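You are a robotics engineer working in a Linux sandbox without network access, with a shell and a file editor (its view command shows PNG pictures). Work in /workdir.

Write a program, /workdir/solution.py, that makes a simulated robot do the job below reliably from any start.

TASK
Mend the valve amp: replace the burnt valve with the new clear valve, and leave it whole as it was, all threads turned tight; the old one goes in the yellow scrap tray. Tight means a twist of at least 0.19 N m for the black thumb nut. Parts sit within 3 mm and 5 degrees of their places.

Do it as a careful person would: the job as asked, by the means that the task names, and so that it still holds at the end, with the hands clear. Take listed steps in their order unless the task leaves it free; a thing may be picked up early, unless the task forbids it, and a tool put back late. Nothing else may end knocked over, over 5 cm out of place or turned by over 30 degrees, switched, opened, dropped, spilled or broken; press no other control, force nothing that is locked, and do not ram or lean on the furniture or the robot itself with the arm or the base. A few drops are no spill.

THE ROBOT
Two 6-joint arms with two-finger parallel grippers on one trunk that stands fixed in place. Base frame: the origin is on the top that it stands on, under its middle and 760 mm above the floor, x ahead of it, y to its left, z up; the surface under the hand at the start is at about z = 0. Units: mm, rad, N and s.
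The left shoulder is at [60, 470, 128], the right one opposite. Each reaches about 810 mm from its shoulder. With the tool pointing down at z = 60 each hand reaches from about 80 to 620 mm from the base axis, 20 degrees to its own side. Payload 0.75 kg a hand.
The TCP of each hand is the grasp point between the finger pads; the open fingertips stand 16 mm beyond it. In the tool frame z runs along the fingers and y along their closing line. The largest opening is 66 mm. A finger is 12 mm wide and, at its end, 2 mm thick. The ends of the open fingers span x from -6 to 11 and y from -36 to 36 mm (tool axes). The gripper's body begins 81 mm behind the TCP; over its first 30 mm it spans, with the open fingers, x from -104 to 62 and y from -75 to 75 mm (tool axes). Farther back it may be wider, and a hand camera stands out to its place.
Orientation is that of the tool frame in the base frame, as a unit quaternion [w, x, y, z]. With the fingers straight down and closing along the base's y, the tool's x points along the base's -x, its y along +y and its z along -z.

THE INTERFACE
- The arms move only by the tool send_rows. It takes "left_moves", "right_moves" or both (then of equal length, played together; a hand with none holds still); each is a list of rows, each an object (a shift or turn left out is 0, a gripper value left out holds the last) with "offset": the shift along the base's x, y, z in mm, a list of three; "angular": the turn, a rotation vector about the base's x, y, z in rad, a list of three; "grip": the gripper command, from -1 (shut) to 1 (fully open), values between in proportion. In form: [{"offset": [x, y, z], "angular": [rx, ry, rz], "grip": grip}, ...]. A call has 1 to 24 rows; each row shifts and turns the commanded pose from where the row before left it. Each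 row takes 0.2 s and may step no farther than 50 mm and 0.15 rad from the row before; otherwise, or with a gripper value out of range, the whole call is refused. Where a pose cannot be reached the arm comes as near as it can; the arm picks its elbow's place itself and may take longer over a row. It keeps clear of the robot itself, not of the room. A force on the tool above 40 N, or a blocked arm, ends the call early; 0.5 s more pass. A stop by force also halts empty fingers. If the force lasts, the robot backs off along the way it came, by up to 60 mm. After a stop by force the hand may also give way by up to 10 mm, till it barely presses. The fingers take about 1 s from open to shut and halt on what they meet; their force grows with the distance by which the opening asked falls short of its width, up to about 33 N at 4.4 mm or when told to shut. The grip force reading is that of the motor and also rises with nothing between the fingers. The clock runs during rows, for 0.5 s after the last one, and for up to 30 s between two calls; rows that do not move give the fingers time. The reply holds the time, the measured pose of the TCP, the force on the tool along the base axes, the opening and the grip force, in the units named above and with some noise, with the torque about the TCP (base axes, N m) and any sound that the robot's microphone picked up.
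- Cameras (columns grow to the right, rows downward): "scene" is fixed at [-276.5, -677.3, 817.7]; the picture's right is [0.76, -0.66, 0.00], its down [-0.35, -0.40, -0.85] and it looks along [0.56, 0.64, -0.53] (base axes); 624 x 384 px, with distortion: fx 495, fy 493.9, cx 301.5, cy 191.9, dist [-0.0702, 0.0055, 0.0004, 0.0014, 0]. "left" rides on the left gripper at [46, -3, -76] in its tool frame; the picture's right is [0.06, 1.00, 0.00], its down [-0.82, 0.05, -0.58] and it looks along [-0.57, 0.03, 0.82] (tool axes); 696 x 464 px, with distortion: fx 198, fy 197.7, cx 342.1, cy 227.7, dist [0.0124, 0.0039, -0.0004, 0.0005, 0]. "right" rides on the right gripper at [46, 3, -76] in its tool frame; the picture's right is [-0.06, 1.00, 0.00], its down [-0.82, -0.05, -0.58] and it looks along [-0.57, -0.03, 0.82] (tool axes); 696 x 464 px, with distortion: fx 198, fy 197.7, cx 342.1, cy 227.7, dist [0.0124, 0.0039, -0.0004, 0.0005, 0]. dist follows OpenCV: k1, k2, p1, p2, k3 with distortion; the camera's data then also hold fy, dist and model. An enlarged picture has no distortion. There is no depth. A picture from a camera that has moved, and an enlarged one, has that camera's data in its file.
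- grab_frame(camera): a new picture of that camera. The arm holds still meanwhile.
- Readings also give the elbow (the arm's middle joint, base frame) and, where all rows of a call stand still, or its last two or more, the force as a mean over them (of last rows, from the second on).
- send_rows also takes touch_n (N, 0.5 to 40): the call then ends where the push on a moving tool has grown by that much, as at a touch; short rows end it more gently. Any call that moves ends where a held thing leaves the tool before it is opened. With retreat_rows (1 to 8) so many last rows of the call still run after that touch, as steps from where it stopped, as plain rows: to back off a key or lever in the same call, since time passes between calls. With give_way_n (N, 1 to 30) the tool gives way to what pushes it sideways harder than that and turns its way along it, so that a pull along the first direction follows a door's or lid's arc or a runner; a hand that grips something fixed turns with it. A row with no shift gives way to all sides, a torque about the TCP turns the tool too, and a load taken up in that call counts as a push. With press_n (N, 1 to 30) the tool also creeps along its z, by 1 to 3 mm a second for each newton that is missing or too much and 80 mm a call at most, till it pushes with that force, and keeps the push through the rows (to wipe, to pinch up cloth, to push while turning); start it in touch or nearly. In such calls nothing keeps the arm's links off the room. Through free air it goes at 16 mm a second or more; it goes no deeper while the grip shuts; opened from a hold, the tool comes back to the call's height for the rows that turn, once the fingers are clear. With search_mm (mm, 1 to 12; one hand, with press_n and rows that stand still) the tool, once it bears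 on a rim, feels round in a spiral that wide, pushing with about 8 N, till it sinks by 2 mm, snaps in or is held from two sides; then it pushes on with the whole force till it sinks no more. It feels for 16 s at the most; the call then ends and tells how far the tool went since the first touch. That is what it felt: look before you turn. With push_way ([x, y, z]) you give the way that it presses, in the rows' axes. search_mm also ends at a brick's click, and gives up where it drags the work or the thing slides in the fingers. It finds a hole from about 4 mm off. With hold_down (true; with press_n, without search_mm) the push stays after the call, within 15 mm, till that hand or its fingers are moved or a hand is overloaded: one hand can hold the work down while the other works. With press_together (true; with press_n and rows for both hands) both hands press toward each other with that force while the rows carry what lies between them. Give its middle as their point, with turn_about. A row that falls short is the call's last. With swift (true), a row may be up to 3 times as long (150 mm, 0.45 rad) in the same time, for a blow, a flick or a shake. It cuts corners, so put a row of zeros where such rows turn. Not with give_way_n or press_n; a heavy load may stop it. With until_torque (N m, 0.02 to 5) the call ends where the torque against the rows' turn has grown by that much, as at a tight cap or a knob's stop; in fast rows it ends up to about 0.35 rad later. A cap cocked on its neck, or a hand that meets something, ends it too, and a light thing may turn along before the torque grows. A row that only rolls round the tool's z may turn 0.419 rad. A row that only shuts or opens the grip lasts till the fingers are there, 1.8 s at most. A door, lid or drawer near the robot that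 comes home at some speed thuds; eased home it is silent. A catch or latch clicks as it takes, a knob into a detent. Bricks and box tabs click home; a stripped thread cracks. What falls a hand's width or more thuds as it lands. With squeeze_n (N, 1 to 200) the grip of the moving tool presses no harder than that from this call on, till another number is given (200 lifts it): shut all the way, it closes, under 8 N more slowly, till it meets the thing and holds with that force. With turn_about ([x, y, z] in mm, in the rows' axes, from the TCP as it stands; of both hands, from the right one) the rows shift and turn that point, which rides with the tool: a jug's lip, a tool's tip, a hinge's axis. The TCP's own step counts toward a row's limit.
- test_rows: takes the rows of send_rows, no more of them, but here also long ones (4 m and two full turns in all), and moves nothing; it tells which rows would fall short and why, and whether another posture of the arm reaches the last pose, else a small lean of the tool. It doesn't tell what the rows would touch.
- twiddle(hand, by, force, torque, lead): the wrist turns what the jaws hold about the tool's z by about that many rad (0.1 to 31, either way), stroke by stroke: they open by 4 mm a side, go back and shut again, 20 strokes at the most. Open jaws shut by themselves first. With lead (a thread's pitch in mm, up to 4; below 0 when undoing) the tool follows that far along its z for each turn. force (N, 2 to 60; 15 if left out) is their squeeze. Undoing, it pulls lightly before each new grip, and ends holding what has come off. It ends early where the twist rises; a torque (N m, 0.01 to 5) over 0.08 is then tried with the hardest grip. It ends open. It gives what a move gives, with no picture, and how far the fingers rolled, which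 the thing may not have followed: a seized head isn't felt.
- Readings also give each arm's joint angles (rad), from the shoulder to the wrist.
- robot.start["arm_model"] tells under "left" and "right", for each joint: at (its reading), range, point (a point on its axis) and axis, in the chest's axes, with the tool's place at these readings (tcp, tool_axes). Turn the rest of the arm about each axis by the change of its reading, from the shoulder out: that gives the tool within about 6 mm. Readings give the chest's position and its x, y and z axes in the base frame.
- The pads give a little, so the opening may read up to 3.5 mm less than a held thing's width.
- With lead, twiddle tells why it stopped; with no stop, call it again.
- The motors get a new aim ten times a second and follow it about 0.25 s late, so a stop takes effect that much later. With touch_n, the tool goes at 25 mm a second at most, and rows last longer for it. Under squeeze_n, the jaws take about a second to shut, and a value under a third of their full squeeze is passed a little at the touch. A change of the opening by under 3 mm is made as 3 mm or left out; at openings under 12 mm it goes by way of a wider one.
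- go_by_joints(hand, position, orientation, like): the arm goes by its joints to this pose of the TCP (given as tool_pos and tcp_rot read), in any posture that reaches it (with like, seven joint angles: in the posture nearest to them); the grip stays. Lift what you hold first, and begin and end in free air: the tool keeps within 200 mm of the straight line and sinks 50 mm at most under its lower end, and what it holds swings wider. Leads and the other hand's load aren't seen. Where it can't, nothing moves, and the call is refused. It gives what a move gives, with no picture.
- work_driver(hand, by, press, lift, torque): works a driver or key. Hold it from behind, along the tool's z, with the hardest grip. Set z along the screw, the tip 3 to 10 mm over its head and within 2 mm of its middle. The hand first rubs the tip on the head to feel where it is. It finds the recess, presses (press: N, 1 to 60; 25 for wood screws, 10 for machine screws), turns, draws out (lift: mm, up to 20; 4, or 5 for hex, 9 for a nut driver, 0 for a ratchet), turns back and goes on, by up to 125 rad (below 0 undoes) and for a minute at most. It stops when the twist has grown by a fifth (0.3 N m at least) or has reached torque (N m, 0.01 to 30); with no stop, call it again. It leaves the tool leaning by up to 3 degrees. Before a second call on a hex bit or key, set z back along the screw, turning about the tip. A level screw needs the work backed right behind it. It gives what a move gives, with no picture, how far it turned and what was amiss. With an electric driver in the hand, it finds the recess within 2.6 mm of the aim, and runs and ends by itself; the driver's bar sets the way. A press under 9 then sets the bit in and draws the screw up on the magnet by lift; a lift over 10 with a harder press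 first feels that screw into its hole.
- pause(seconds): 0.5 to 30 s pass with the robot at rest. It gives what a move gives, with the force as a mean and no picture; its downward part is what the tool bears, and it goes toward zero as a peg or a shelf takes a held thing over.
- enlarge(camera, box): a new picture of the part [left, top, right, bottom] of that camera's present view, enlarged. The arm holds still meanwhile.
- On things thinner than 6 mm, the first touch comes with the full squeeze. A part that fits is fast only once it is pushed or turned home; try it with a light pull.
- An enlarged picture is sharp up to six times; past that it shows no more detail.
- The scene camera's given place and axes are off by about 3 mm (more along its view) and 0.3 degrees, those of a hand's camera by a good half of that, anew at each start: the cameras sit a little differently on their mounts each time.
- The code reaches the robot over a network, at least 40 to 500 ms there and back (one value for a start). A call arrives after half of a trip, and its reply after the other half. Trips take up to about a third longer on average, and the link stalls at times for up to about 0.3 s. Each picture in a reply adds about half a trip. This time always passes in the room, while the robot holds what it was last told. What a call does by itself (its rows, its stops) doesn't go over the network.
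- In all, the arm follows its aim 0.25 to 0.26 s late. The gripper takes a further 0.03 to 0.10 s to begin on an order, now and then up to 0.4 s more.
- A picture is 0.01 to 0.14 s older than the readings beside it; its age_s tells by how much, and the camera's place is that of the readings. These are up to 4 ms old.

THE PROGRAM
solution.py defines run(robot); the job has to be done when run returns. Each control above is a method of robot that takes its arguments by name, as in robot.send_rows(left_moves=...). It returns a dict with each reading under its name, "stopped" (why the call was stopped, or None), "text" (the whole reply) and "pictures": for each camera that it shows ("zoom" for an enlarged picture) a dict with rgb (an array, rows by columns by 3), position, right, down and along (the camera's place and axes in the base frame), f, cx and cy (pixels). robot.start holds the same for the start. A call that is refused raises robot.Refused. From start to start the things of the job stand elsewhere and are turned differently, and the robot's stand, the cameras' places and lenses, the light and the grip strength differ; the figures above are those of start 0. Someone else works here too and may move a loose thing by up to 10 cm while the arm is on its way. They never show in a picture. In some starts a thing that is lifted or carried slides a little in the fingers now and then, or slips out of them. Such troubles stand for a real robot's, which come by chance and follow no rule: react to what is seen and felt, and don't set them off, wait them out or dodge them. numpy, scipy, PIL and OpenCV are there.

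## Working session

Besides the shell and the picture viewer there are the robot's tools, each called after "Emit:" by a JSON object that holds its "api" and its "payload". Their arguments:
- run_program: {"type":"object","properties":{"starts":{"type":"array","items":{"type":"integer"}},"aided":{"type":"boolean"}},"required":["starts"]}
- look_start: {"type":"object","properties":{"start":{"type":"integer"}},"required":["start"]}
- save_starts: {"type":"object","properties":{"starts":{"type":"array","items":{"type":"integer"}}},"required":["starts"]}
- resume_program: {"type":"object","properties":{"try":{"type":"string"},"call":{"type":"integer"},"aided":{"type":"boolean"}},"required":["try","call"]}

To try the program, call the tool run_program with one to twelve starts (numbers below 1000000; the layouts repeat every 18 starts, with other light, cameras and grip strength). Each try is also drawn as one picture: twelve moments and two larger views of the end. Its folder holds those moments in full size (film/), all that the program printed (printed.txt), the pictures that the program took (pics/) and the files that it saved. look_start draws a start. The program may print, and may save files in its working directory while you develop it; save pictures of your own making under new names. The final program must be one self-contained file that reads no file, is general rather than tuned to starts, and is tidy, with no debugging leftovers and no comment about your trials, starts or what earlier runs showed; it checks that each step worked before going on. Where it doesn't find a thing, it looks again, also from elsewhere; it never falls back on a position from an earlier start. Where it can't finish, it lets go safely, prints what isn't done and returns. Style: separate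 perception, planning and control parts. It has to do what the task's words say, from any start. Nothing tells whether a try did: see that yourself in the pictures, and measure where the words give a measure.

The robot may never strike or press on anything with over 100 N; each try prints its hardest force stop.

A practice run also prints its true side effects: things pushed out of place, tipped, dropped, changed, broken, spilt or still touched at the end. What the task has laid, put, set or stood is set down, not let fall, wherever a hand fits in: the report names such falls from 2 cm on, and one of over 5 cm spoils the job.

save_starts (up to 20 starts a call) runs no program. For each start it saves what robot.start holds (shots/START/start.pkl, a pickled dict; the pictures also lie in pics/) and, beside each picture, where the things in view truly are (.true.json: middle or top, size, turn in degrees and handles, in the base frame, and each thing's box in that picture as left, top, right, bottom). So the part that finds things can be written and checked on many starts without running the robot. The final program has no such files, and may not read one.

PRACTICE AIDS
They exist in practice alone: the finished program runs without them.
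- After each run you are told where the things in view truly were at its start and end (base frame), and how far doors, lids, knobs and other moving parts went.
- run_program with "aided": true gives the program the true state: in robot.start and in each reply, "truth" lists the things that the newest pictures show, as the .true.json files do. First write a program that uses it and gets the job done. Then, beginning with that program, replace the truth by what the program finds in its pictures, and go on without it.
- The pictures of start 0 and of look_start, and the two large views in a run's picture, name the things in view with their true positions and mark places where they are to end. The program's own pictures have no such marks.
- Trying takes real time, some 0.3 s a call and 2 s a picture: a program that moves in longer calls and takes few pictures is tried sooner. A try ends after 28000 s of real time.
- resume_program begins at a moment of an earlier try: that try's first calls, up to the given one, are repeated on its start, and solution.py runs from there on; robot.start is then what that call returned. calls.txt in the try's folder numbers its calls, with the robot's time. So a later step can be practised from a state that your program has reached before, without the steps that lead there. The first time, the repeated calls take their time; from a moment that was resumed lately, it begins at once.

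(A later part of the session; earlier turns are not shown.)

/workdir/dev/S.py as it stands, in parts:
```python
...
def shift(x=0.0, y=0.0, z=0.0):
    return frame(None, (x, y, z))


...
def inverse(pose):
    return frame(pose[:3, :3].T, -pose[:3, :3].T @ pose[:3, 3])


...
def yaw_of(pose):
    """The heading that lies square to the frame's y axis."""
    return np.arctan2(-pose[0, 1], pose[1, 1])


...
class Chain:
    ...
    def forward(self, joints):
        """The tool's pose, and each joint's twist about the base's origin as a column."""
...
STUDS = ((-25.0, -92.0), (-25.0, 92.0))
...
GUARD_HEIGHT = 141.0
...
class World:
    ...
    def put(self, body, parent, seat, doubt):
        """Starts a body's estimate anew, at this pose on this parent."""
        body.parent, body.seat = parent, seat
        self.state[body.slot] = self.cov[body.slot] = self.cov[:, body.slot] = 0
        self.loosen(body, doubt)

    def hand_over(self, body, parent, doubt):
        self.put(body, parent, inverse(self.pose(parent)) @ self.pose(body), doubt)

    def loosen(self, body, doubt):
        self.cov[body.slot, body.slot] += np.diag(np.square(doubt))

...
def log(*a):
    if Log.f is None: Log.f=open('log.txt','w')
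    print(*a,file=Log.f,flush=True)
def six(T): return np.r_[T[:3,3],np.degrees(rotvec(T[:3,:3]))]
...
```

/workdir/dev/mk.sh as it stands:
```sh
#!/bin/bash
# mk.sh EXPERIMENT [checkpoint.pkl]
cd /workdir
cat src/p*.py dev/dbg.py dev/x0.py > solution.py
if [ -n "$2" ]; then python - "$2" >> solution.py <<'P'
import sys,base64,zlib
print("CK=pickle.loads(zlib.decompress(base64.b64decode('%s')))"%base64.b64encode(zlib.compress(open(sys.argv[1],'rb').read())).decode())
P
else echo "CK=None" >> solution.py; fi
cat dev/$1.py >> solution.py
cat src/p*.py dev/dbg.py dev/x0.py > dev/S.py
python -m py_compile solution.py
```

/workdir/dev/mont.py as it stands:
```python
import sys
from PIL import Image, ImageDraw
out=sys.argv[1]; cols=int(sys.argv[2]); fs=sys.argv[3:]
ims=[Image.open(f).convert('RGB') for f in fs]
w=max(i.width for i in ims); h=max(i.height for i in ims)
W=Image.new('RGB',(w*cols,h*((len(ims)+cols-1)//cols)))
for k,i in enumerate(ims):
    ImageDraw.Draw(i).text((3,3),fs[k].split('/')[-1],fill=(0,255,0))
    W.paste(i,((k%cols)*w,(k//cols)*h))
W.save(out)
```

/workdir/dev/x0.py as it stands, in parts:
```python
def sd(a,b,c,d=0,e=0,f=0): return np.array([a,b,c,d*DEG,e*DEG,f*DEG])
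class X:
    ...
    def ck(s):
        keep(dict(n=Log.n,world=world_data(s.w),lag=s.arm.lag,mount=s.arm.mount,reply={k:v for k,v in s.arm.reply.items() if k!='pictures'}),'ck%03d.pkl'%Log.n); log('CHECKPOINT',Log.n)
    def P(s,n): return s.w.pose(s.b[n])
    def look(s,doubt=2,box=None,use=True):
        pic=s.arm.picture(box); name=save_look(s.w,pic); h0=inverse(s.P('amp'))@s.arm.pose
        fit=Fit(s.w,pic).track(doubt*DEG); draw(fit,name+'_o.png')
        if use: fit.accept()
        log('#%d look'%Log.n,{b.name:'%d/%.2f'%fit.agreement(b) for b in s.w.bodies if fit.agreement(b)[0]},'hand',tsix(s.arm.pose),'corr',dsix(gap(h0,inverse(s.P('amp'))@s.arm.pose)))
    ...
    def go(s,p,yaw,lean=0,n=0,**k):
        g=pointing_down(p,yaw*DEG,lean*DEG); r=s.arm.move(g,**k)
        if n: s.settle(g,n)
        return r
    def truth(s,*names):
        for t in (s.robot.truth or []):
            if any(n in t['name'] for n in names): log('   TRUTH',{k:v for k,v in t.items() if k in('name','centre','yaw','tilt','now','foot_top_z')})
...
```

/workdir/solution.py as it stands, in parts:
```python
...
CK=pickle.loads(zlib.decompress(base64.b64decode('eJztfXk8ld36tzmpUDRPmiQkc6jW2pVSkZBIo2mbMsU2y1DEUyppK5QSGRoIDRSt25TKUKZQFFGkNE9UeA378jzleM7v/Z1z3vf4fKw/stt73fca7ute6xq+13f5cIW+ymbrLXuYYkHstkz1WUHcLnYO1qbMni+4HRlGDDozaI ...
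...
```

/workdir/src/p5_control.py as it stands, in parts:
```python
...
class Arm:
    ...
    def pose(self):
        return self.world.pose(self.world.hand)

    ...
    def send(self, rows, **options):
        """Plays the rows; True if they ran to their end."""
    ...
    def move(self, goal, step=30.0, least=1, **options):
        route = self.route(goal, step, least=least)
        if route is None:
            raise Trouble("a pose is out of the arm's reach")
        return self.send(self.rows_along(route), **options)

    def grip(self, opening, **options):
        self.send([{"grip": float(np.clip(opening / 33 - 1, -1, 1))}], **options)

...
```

Emit:
{"api": "resume_program", "payload": {"try": "runs/009_start0", "call": 33, "aided": true}}

```text
start 0: the program ran to its end; ended at 363 s after 13 calls; force stops 0; side effects: none; picture: runs/011_start0/film.png
truly, at the start (base frame, mm): red valve amp middle [258.0, 150.0, 88.0], turned -90.0 degrees; steel valve guard middle [240.0, 150.0, 146.0], turned -90.0 degrees; clear valve middle [240.0, 186.0, 103.0], turned -90.0 degrees; clear valve middle [220.0, -35.0, 54.0], turned -90.0 degrees; black thumb nut middle [240.0, 242.0, 158.0], turned -90.0 degrees; black thumb nut middle [240.0, 58.0, 158.0], turned -90.0 degrees; burnt valve middle [240.0, 114.0, 103.0], turned -90.0 degrees; amp scrap top [309.0, -82.0, 15.0], turned -90.0 degrees; music box lid middle [268.0, -630.0, 80.0], turned to -0.0 degrees (shut 0.0, open 100.0); coffee mill crank middle [490.0, -383.0, 101.0], turned to 0.0 degrees (shut 0.0, open 360.0); valve amp leaflet middle [464.0, 356.0, 133.0], turned -90.0 degrees; coffee bean jar middle [470.0, -470.0, 50.0], turned -90.0 degrees; music box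 crank middle [280.0, -657.0, 40.0], turned to 0.0 degrees (shut 0.0, open 360.0); music box middle [270.0, -630.0, 38.0], turned -90.0 degrees; coffee pot middle [270.0, -263.0, 45.0], turned 90.0 degrees; tea glass middle [450.0, -620.0, 43.0], turned 90.0 degrees
truly, at the end (base frame, mm): red valve amp middle [258.0, 150.0, 88.0], turned -90.0 degrees; steel valve guard middle [240.0, 150.0, 146.0], turned -90.0 degrees; clear valve middle [240.0, 186.0, 103.0], turned -90.0 degrees; clear valve middle [220.0, -35.0, 54.0], turned -90.0 degrees; black thumb nut middle [240.0, 242.0, 164.0], turned -106.0 degrees; black thumb nut middle [240.0, 58.0, 158.0], turned -90.0 degrees; burnt valve middle [240.0, 114.0, 103.0], turned -90.0 degrees; amp scrap top [309.0, -82.0, 15.0], turned -90.0 degrees; repair work board middle [265.0, 150.0, 13.0], turned -90.0 degrees; valve amp leaflet middle [464.0, 356.0, 133.0], turned -90.0 degrees; music box lid middle [268.0, -630.0, 80.0], turned to -0.0 degrees (shut 0.0, open 100.0); coffee mill crank middle [490.0, -383.0, 101.0], turned to 0.0 degrees (shut 0.0, open 360.0); coffee bean jar middle [470.0, -470.0, 50.0], turned -90.0 degrees; music box crank middle [280.0, -657.0, 40.0], turned to 0.0 degrees (shut 0.0, open 360.0); music box middle [270.0, -630.0, 38.0], turned -90.0 degrees; coffee pot middle [270.0, -263.0, 45.0], turned 90.0 degrees
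truly, parts that move: music box lid turns from 0 (shut) to 100 (open) degrees: -0 at the start, -0 to -0 on the way, -0 at the end; coffee mill crank turns from 0 (shut) to 360 (open) degrees: 0 at the start, 0 to 0 on the way, 0 at the end; music box crank turns from 0 (shut) to 360 (open) degrees: 0 at the start, 0 to 0 on the way, 0 at the end; soda stand head slides from 0 (shut) to 150 (open) mm: 0 at the start, 0 to 0 on the way, 0 at the end; soda siphon stand gas button slides from 0 (shut) to 6 (open) mm: -0 at the start, -0 to -0 on the way, -0 at the end
```

```bash
cd /workdir; cat runs/011_start0/log.txt | cut -c1-500; cat runs/011_start0/calls.txt | tail -15; ls runs/011_start0; python dev/mont.py v/m.png 2 runs/011_start0/{L036,L039,L042,L045}.png
```

```text
#34 twiddle {'hand': 'left', 'by': -18.85, 'force': 20, 'torque': 0.6, 'lead': -1.0} t 138.3 p [236.4, 241.8, 172.5] F [-0.2, -0.1, -0.3] T [0.0, -0.04, 0.06] op 35.3 0.1   {'fingers rolled': -15.708, 'strokes': 6}
   TEXT ['left_mean force: [0.43, -0.31, -0.28]', 'fingers rolled: -15.708', 'strokes: 6']
#35 look {'board': '21/1.00', 'amp': '21/0.57', 'guard': '150/0.88', 'nut1': '33/0.06'} hand [240.15 243.76 171.19   0.34   0.42 100.92] corr [0. 0. 0. 0. 0. 0.]
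#36 look {'board': '16/1.00', 'amp': '35/0.89', 'guard': '185/0.90', 'nut1': '107/0.23'} hand [240.15 243.76 171.19   0.34   0.42 100.92] corr [0. 0. 0. 0. 0. 0.]
   TRUTH {'name': 'red valve amp', 'centre': [258.0, 150.0, 88.0], 'yaw': -90.0, 'tilt': 0, 'foot_top_z': [11.0, 164.0]}
   TRUTH {'name': 'black thumb nut', 'centre': [240.0, 242.0, 161.0], 'yaw': 79.0, 'tilt': 0, 'foot_top_z': [155.0, 167.0]}
   TRUTH {'name': 'black thumb nut', 'centre': [240.0, 58.0, 158.0], 'yaw': -90.0, 'tilt': 0, 'foot_top_z': [152.0, 164.0]}
[240.15 243.76 171.19   0.34   0.42 100.92]
CHECKPOINT 36
#37 twiddle {'hand': 'left', 'by': -18.85, 'force': 20, 'torque': 0.6, 'lead': -1.0} t 219.9 p [236.1, 243.2, 172.4] F [-0.5, 0.9, -0.6] T [0.02, -0.01, -0.05] op 65.7 0.0   {'fingers rolled': -12.566, 'strokes': 5}
   TEXT ['left_mean force: [0.43, 0.3, -0.05]', 'fingers rolled: -12.566', 'strokes: 5']
#38 look {'board': '29/1.00', 'amp': '21/0.43', 'guard': '158/0.86', 'nut1': '34/0.12'} hand [240.31 245.12 170.93   0.52   1.07  99.68] corr [0. 0. 0. 0. 0. 0.]
#39 look {'board': '17/0.94', 'amp': '35/0.77', 'guard': '194/0.88', 'nut1': '106/0.12'} hand [240.31 245.12 170.93   0.52   1.07  99.68] corr [0. 0. 0. 0. 0. 0.]
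   TRUTH {'name': 'red valve amp', 'centre': [258.0, 150.0, 88.0], 'yaw': -90.0, 'tilt': 0, 'foot_top_z': [11.0, 164.0]}
   TRUTH {'name': 'black thumb nut', 'centre': [240.0, 242.0, 163.0], 'yaw': 78.0, 'tilt': 0, 'foot_top_z': [157.0, 169.0]}
   TRUTH {'name': 'black thumb nut', 'centre': [240.0, 58.0, 158.0], 'yaw': -90.0, 'tilt': 0, 'foot_top_z': [152.0, 164.0]}
[240.31 245.12 170.93   0.52   1.07  99.68]
CHECKPOINT 39
#40 twiddle {'hand': 'left', 'by': -18.85, 'force': 20, 'torque': 0.6, 'lead': -1.0} t 286.0 p [236.2, 241.9, 173.5] F [-0.2, 0.1, -0.7] T [-0.1, -0.04, -0.05] op 65.7 0.1   {'fingers rolled': -9.425, 'strokes': 4}
   TEXT ['left_mean force: [0.13, 0.05, 0.3]', 'fingers rolled: -9.425', 'strokes: 4']
#41 look {'board': '28/1.00', 'amp': '21/0.43', 'guard': '162/0.85', 'nut1': '33/0.27'} hand [240.25 243.93 172.13   0.4    0.9   98.3 ] corr [0. 0. 0. 0. 0. 0.]
#42 look {'board': '16/0.75', 'amp': '35/0.74', 'guard': '201/0.89', 'nut1': '106/0.29'} hand [240.25 243.93 172.13   0.4    0.9   98.3 ] corr [0. 0. 0. 0. 0. 0.]
   TRUTH {'name': 'red valve amp', 'centre': [258.0, 150.0, 88.0], 'yaw': -90.0, 'tilt': 0, 'foot_top_z': [11.0, 164.0]}
   TRUTH {'name': 'black thumb nut', 'centre': [240.0, 242.0, 164.0], 'yaw': -104.0, 'tilt': 0, 'foot_top_z': [158.0, 170.0]}
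   TRUTH {'name': 'black thumb nut', 'centre': [240.0, 58.0, 158.0], 'yaw': -90.0, 'tilt': 0, 'foot_top_z': [152.0, 164.0]}
[240.25 243.93 172.13   0.4    0.9   98.3 ]
CHECKPOINT 42
#43 twiddle {'hand': 'left', 'by': -18.85, 'force': 20, 'torque': 0.6, 'lead': -1.0} t 361.3 p [237.5, 240.1, 175.5] F [0.6, -0.3, 1.4] T [0.04, 0.08, -0.08] op 55.5 0.0   {'fingers rolled': -12.566, 'strokes': 5}
   TEXT ['left_mean force: [0.98, -0.44, 1.36]', 'fingers rolled: -12.566', 'strokes: 5']
#44 look {'board': '26/0.96', 'amp': '20/0.40', 'guard': '154/0.82', 'nut1': '31/0.10'} hand [241.29 242.04 174.02   0.07   0.17  96.59] corr [0. 0. 0. 0. 0. 0.]
#45 look {'board': '15/0.73', 'amp': '35/0.66', 'guard': '214/0.92', 'nut1': '103/0.26'} hand [241.29 242.04 174.02   0.07   0.17  96.59] corr [0. 0. 0. 0. 0. 0.]
   TRUTH {'name': 'red valve amp', 'centre': [258.0, 150.0, 88.0], 'yaw': -90.0, 'tilt': 0, 'foot_top_z': [11.0, 164.0]}
   TRUTH {'name': 'black thumb nut', 'centre': [240.0, 242.0, 164.0], 'yaw': -106.0, 'tilt': 0, 'foot_top_z': [158.0, 170.0]}
   TRUTH {'name': 'black thumb nut', 'centre': [240.0, 58.0, 158.0], 'yaw': -90.0, 'tilt': 0, 'foot_top_z': [152.0, 164.0]}
[241.29 242.04 174.02   0.07   0.17  96.59]
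CHECKPOINT 45
32 72.3 s enlarge
33 73.0 s enlarge
34 138.3 s twiddle
35 138.6 s grab_frame
36 139.2 s enlarge
37 219.9 s twiddle
38 220.2 s grab_frame
39 220.9 s enlarge
40 286.0 s twiddle
41 286.3 s grab_frame
42 286.9 s enlarge
43 361.3 s twiddle
44 361.6 s grab_frame
45 362.2 s enlarge
46 362.9 s enlarge
L035.pkl
L035.png
L035_o.png
L036.pkl
L036.png
L036_o.png
L038.pkl
L038.png
L038_o.png
L039.pkl
L039.png
L039_o.png
L041.pkl
L041.png
L041_o.png
L042.pkl
L042.png
L042_o.png
L044.pkl
L044.png
L044_o.png
L045.pkl
L045.png
L045_o.png
S046.png
calls.txt
ck036.pkl
ck039.pkl
ck042.pkl
ck045.pkl
film
film.png
log.txt
pics
printed.txt
solution.py
```

View /workdir/v/m.png

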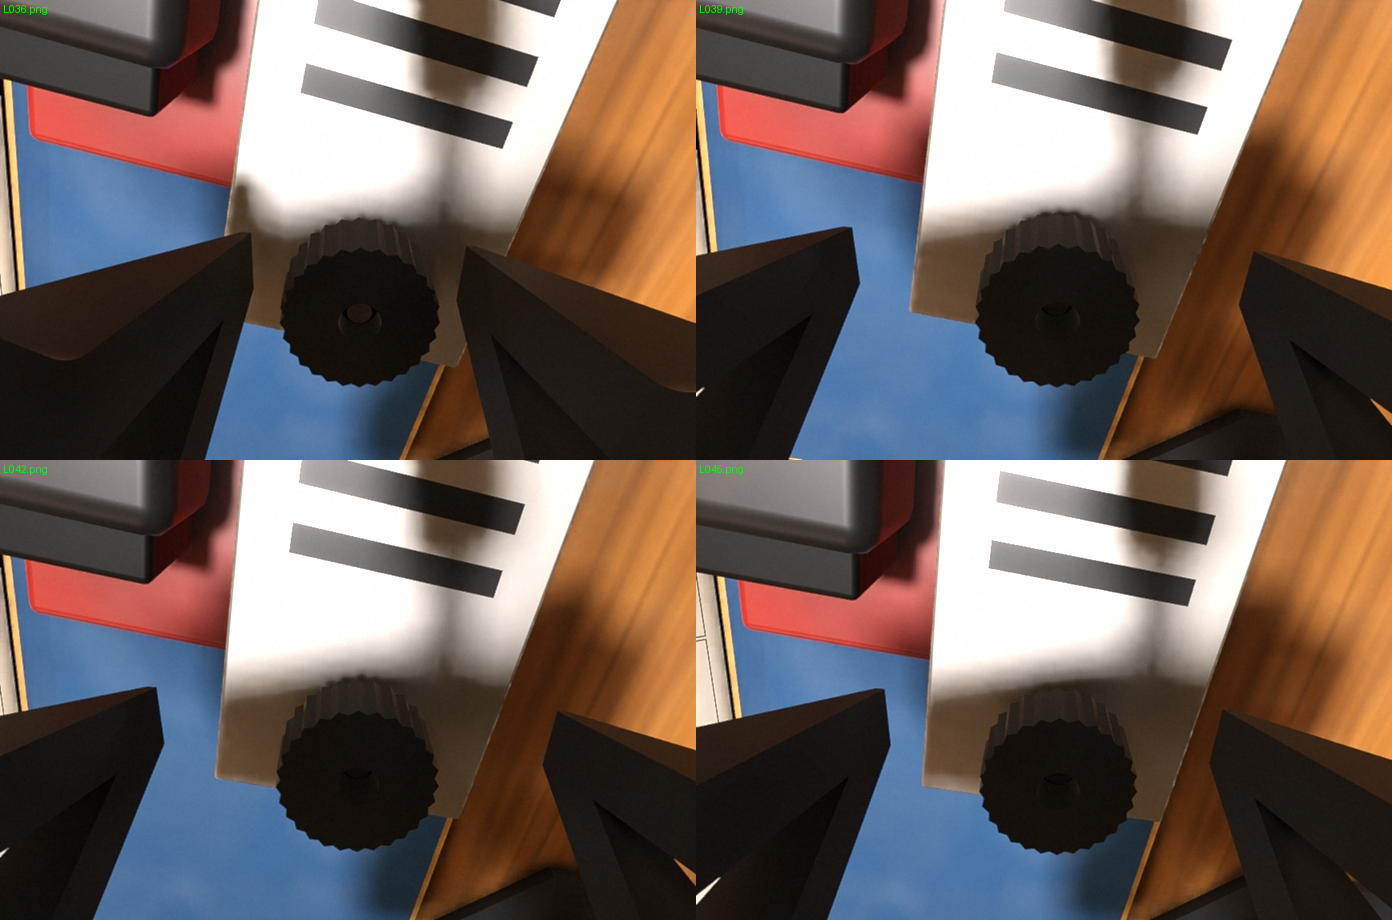

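```bash
cd /workdir; cat >> dev/x0.py <<'E'
    def roll(s,angle,rise=0,step=.4,**k):
        n=int(np.ceil(abs(angle)/step)); ax=s.arm.chain.forward(s.w.joints)[0][:3,2]
        return s.arm.send([{'offset':[0,0,rise/n],'angular':(ax*angle/n).tolist()}]*n,**k)
    def rel(s,a,b): return six(inverse(s.P(b))@s.P(a))
    Z=(226,100,458,255)
E
cat > dev/x4.py <<'E'
def run(robot):
    x=X(robot,CK); a=x.arm; w=x.w; b=x.b
    x.roll(2.9); a.grip(40)
    w.put(b['nut1'],b['amp'],shift(*STUDS[1],GUARD_HEIGHT+6),sd(.3,.3,1))
    x.look(2); p=x.P('nut1')[:3,3]; log(x.rel('nut1','amp'))
    x.go(p+(0,0,15),-70,n=3); x.look(1)
    a.grip(0,squeeze_n=20); x.look(1); w.hand_over(b['nut1'],w.hand,sd(1,1,1,2,2,0))
    for i in range(3):
        a.move(shift(z=5)@a.pose,step=2.5); x.look(1); x.truth('nut'); log(x.rel('nut1','hand'))
    a.move(shift(z=40)@a.pose); x.look(1); x.look(.7,box=x.Z); log(x.rel('nut1','hand')); x.ck()
    x.go((300,410,220),-60); x.look(2); x.go((300,410,60),-60); x.look(2); log(x.rel('nut1','hand'))
    z=x.P('board')[2,3]; d=a.pose[2,3]-x.P('nut1')[2,3]
    x.go((300,410,z+d+8),-60,n=1); x.look(1); x.go((300,410,z+d-6),-60,step=2,touch_n=3); x.look(1); log(six(x.P('nut1'))); x.truth('nut')
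    w.hand_over(b['nut1'],b['board'],sd(2,2,.1)); a.grip(40); x.go((300,410,70),-60); x.look(2); x.truth('nut'); x.go((300,410,230),-60); x.ck()
    p=x.P('nut0')[:3,3]
    x.go(p+(0,0,60),-75); x.look(3); p=x.P('nut0')[:3,3]
    x.go(p+(0,0,36),-75,n=2); x.look(1); x.roll(2.0); x.look(2); yaw=np.degrees(yaw_of(a.pose)); p=x.P('nut0')[:3,3]
    x.go(p+(0,0,18),yaw,n=4,step=5); x.look(1); x.ck()
    for i in range(9):
        a.grip(0,squeeze_n=25)
        if i==0:
            for k in range(5): x.roll(-.1,step=.05)
            x.roll(-4.5,.8)
        else: x.roll(-5,.8)
        a.grip(36); x.roll(5); w.loosen(b['nut0'],sd(0,0,1)); x.look(1); log(x.rel('nut0','amp'),x.rel('hand','nut0')); x.truth('nut')
        p=x.P('nut0')[:3,3]
        if norm(a.pose[:3,3]-p-(0,0,17.5))>1.5: x.go(p+(0,0,17.5),yaw,n=2)
    x.ck()
E
dev/mk.sh x4 runs/011_start0/ck045.pkl
```

```text
(no output)
```

Emit:
{"api": "resume_program", "payload": {"try": "runs/011_start0", "call": 45, "aided": true}}

```text
start 0: the program ran to its end; ended at 544 s after 123 calls; force stops 0; side effects: none; picture: runs/012_start0/film.png
truly, at the start (base frame, mm): red valve amp middle [258.0, 150.0, 88.0], turned -90.0 degrees; steel valve guard middle [240.0, 150.0, 146.0], turned -90.0 degrees; clear valve middle [240.0, 186.0, 103.0], turned -90.0 degrees; clear valve middle [220.0, -35.0, 54.0], turned -90.0 degrees; black thumb nut middle [240.0, 242.0, 158.0], turned -90.0 degrees; black thumb nut middle [240.0, 58.0, 158.0], turned -90.0 degrees; burnt valve middle [240.0, 114.0, 103.0], turned -90.0 degrees; amp scrap top [309.0, -82.0, 15.0], turned -90.0 degrees; music box lid middle [268.0, -630.0, 80.0], turned to -0.0 degrees (shut 0.0, open 100.0); coffee mill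 crank middle [490.0, -383.0, 101.0], turned to 0.0 degrees (shut 0.0, open 360.0); valve amp leaflet middle [464.0, 356.0, 133.0], turned -90.0 degrees; coffee bean jar middle [470.0, -470.0, 50.0], turned -90.0 degrees; music box crank middle [280.0, -657.0, 40.0], turned to 0.0 degrees (shut 0.0, open 360.0); music box middle [270.0, -630.0, 38.0], turned -90.0 degrees; coffee pot middle [270.0, -263.0, 45.0], turned 90.0 degrees; tea glass middle [450.0, -620.0, 43.0], turned 90.0 degrees
truly, at the end (base frame, mm): red valve amp middle [258.0, 150.0, 88.0], turned -90.0 degrees; steel valve guard middle [240.0, 149.0, 146.0], turned -90.0 degrees; clear valve middle [240.0, 186.0, 103.0], turned -90.0 degrees; clear valve middle [220.0, -35.0, 54.0], turned -90.0 degrees; black thumb nut middle [297.0, 409.0, 17.0], turned -94.0 degrees; black thumb nut middle [240.0, 58.0, 164.0], turned -40.0 degrees; burnt valve middle [240.0, 114.0, 103.0], turned -90.0 degrees; amp scrap top [309.0, -82.0, 15.0], turned -90.0 degrees; repair work board middle [265.0, 150.0, 13.0], turned -90.0 degrees; yellow scrap tray middle [309.0, -82.0, 22.0], turned -90.0 degrees; music box lid middle [268.0, -630.0, 80.0], turned to -0.0 degrees (shut 0.0, open 100.0); coffee mill crank middle [490.0, -383.0, 101.0], turned to 0.0 degrees (shut 0.0, open 360.0); soda bottle middle [520.0, -60.0, 98.0], turned 90.0 degrees; coffee bean jar middle [470.0, -470.0, 50.0], turned -90.0 degrees; music box crank middle [280.0, -657.0, 40.0], turned to 0.0 degrees (shut 0.0, open 360.0); music box middle [270.0, -630.0, 38.0], turned -90.0 degrees
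truly, parts that move: music box lid turns from 0 (shut) to 100 (open) degrees: -0 at the start, -0 to -0 on the way, -0 at the end; coffee mill crank turns from 0 (shut) to 360 (open) degrees: 0 at the start, 0 to 0 on the way, 0 at the end; music box crank turns from 0 (shut) to 360 (open) degrees: 0 at the start, 0 to 0 on the way, 0 at the end; soda stand head slides from 0 (shut) to 150 (open) mm: 0 at the start, 0 to 0 on the way, 0 at the end
```

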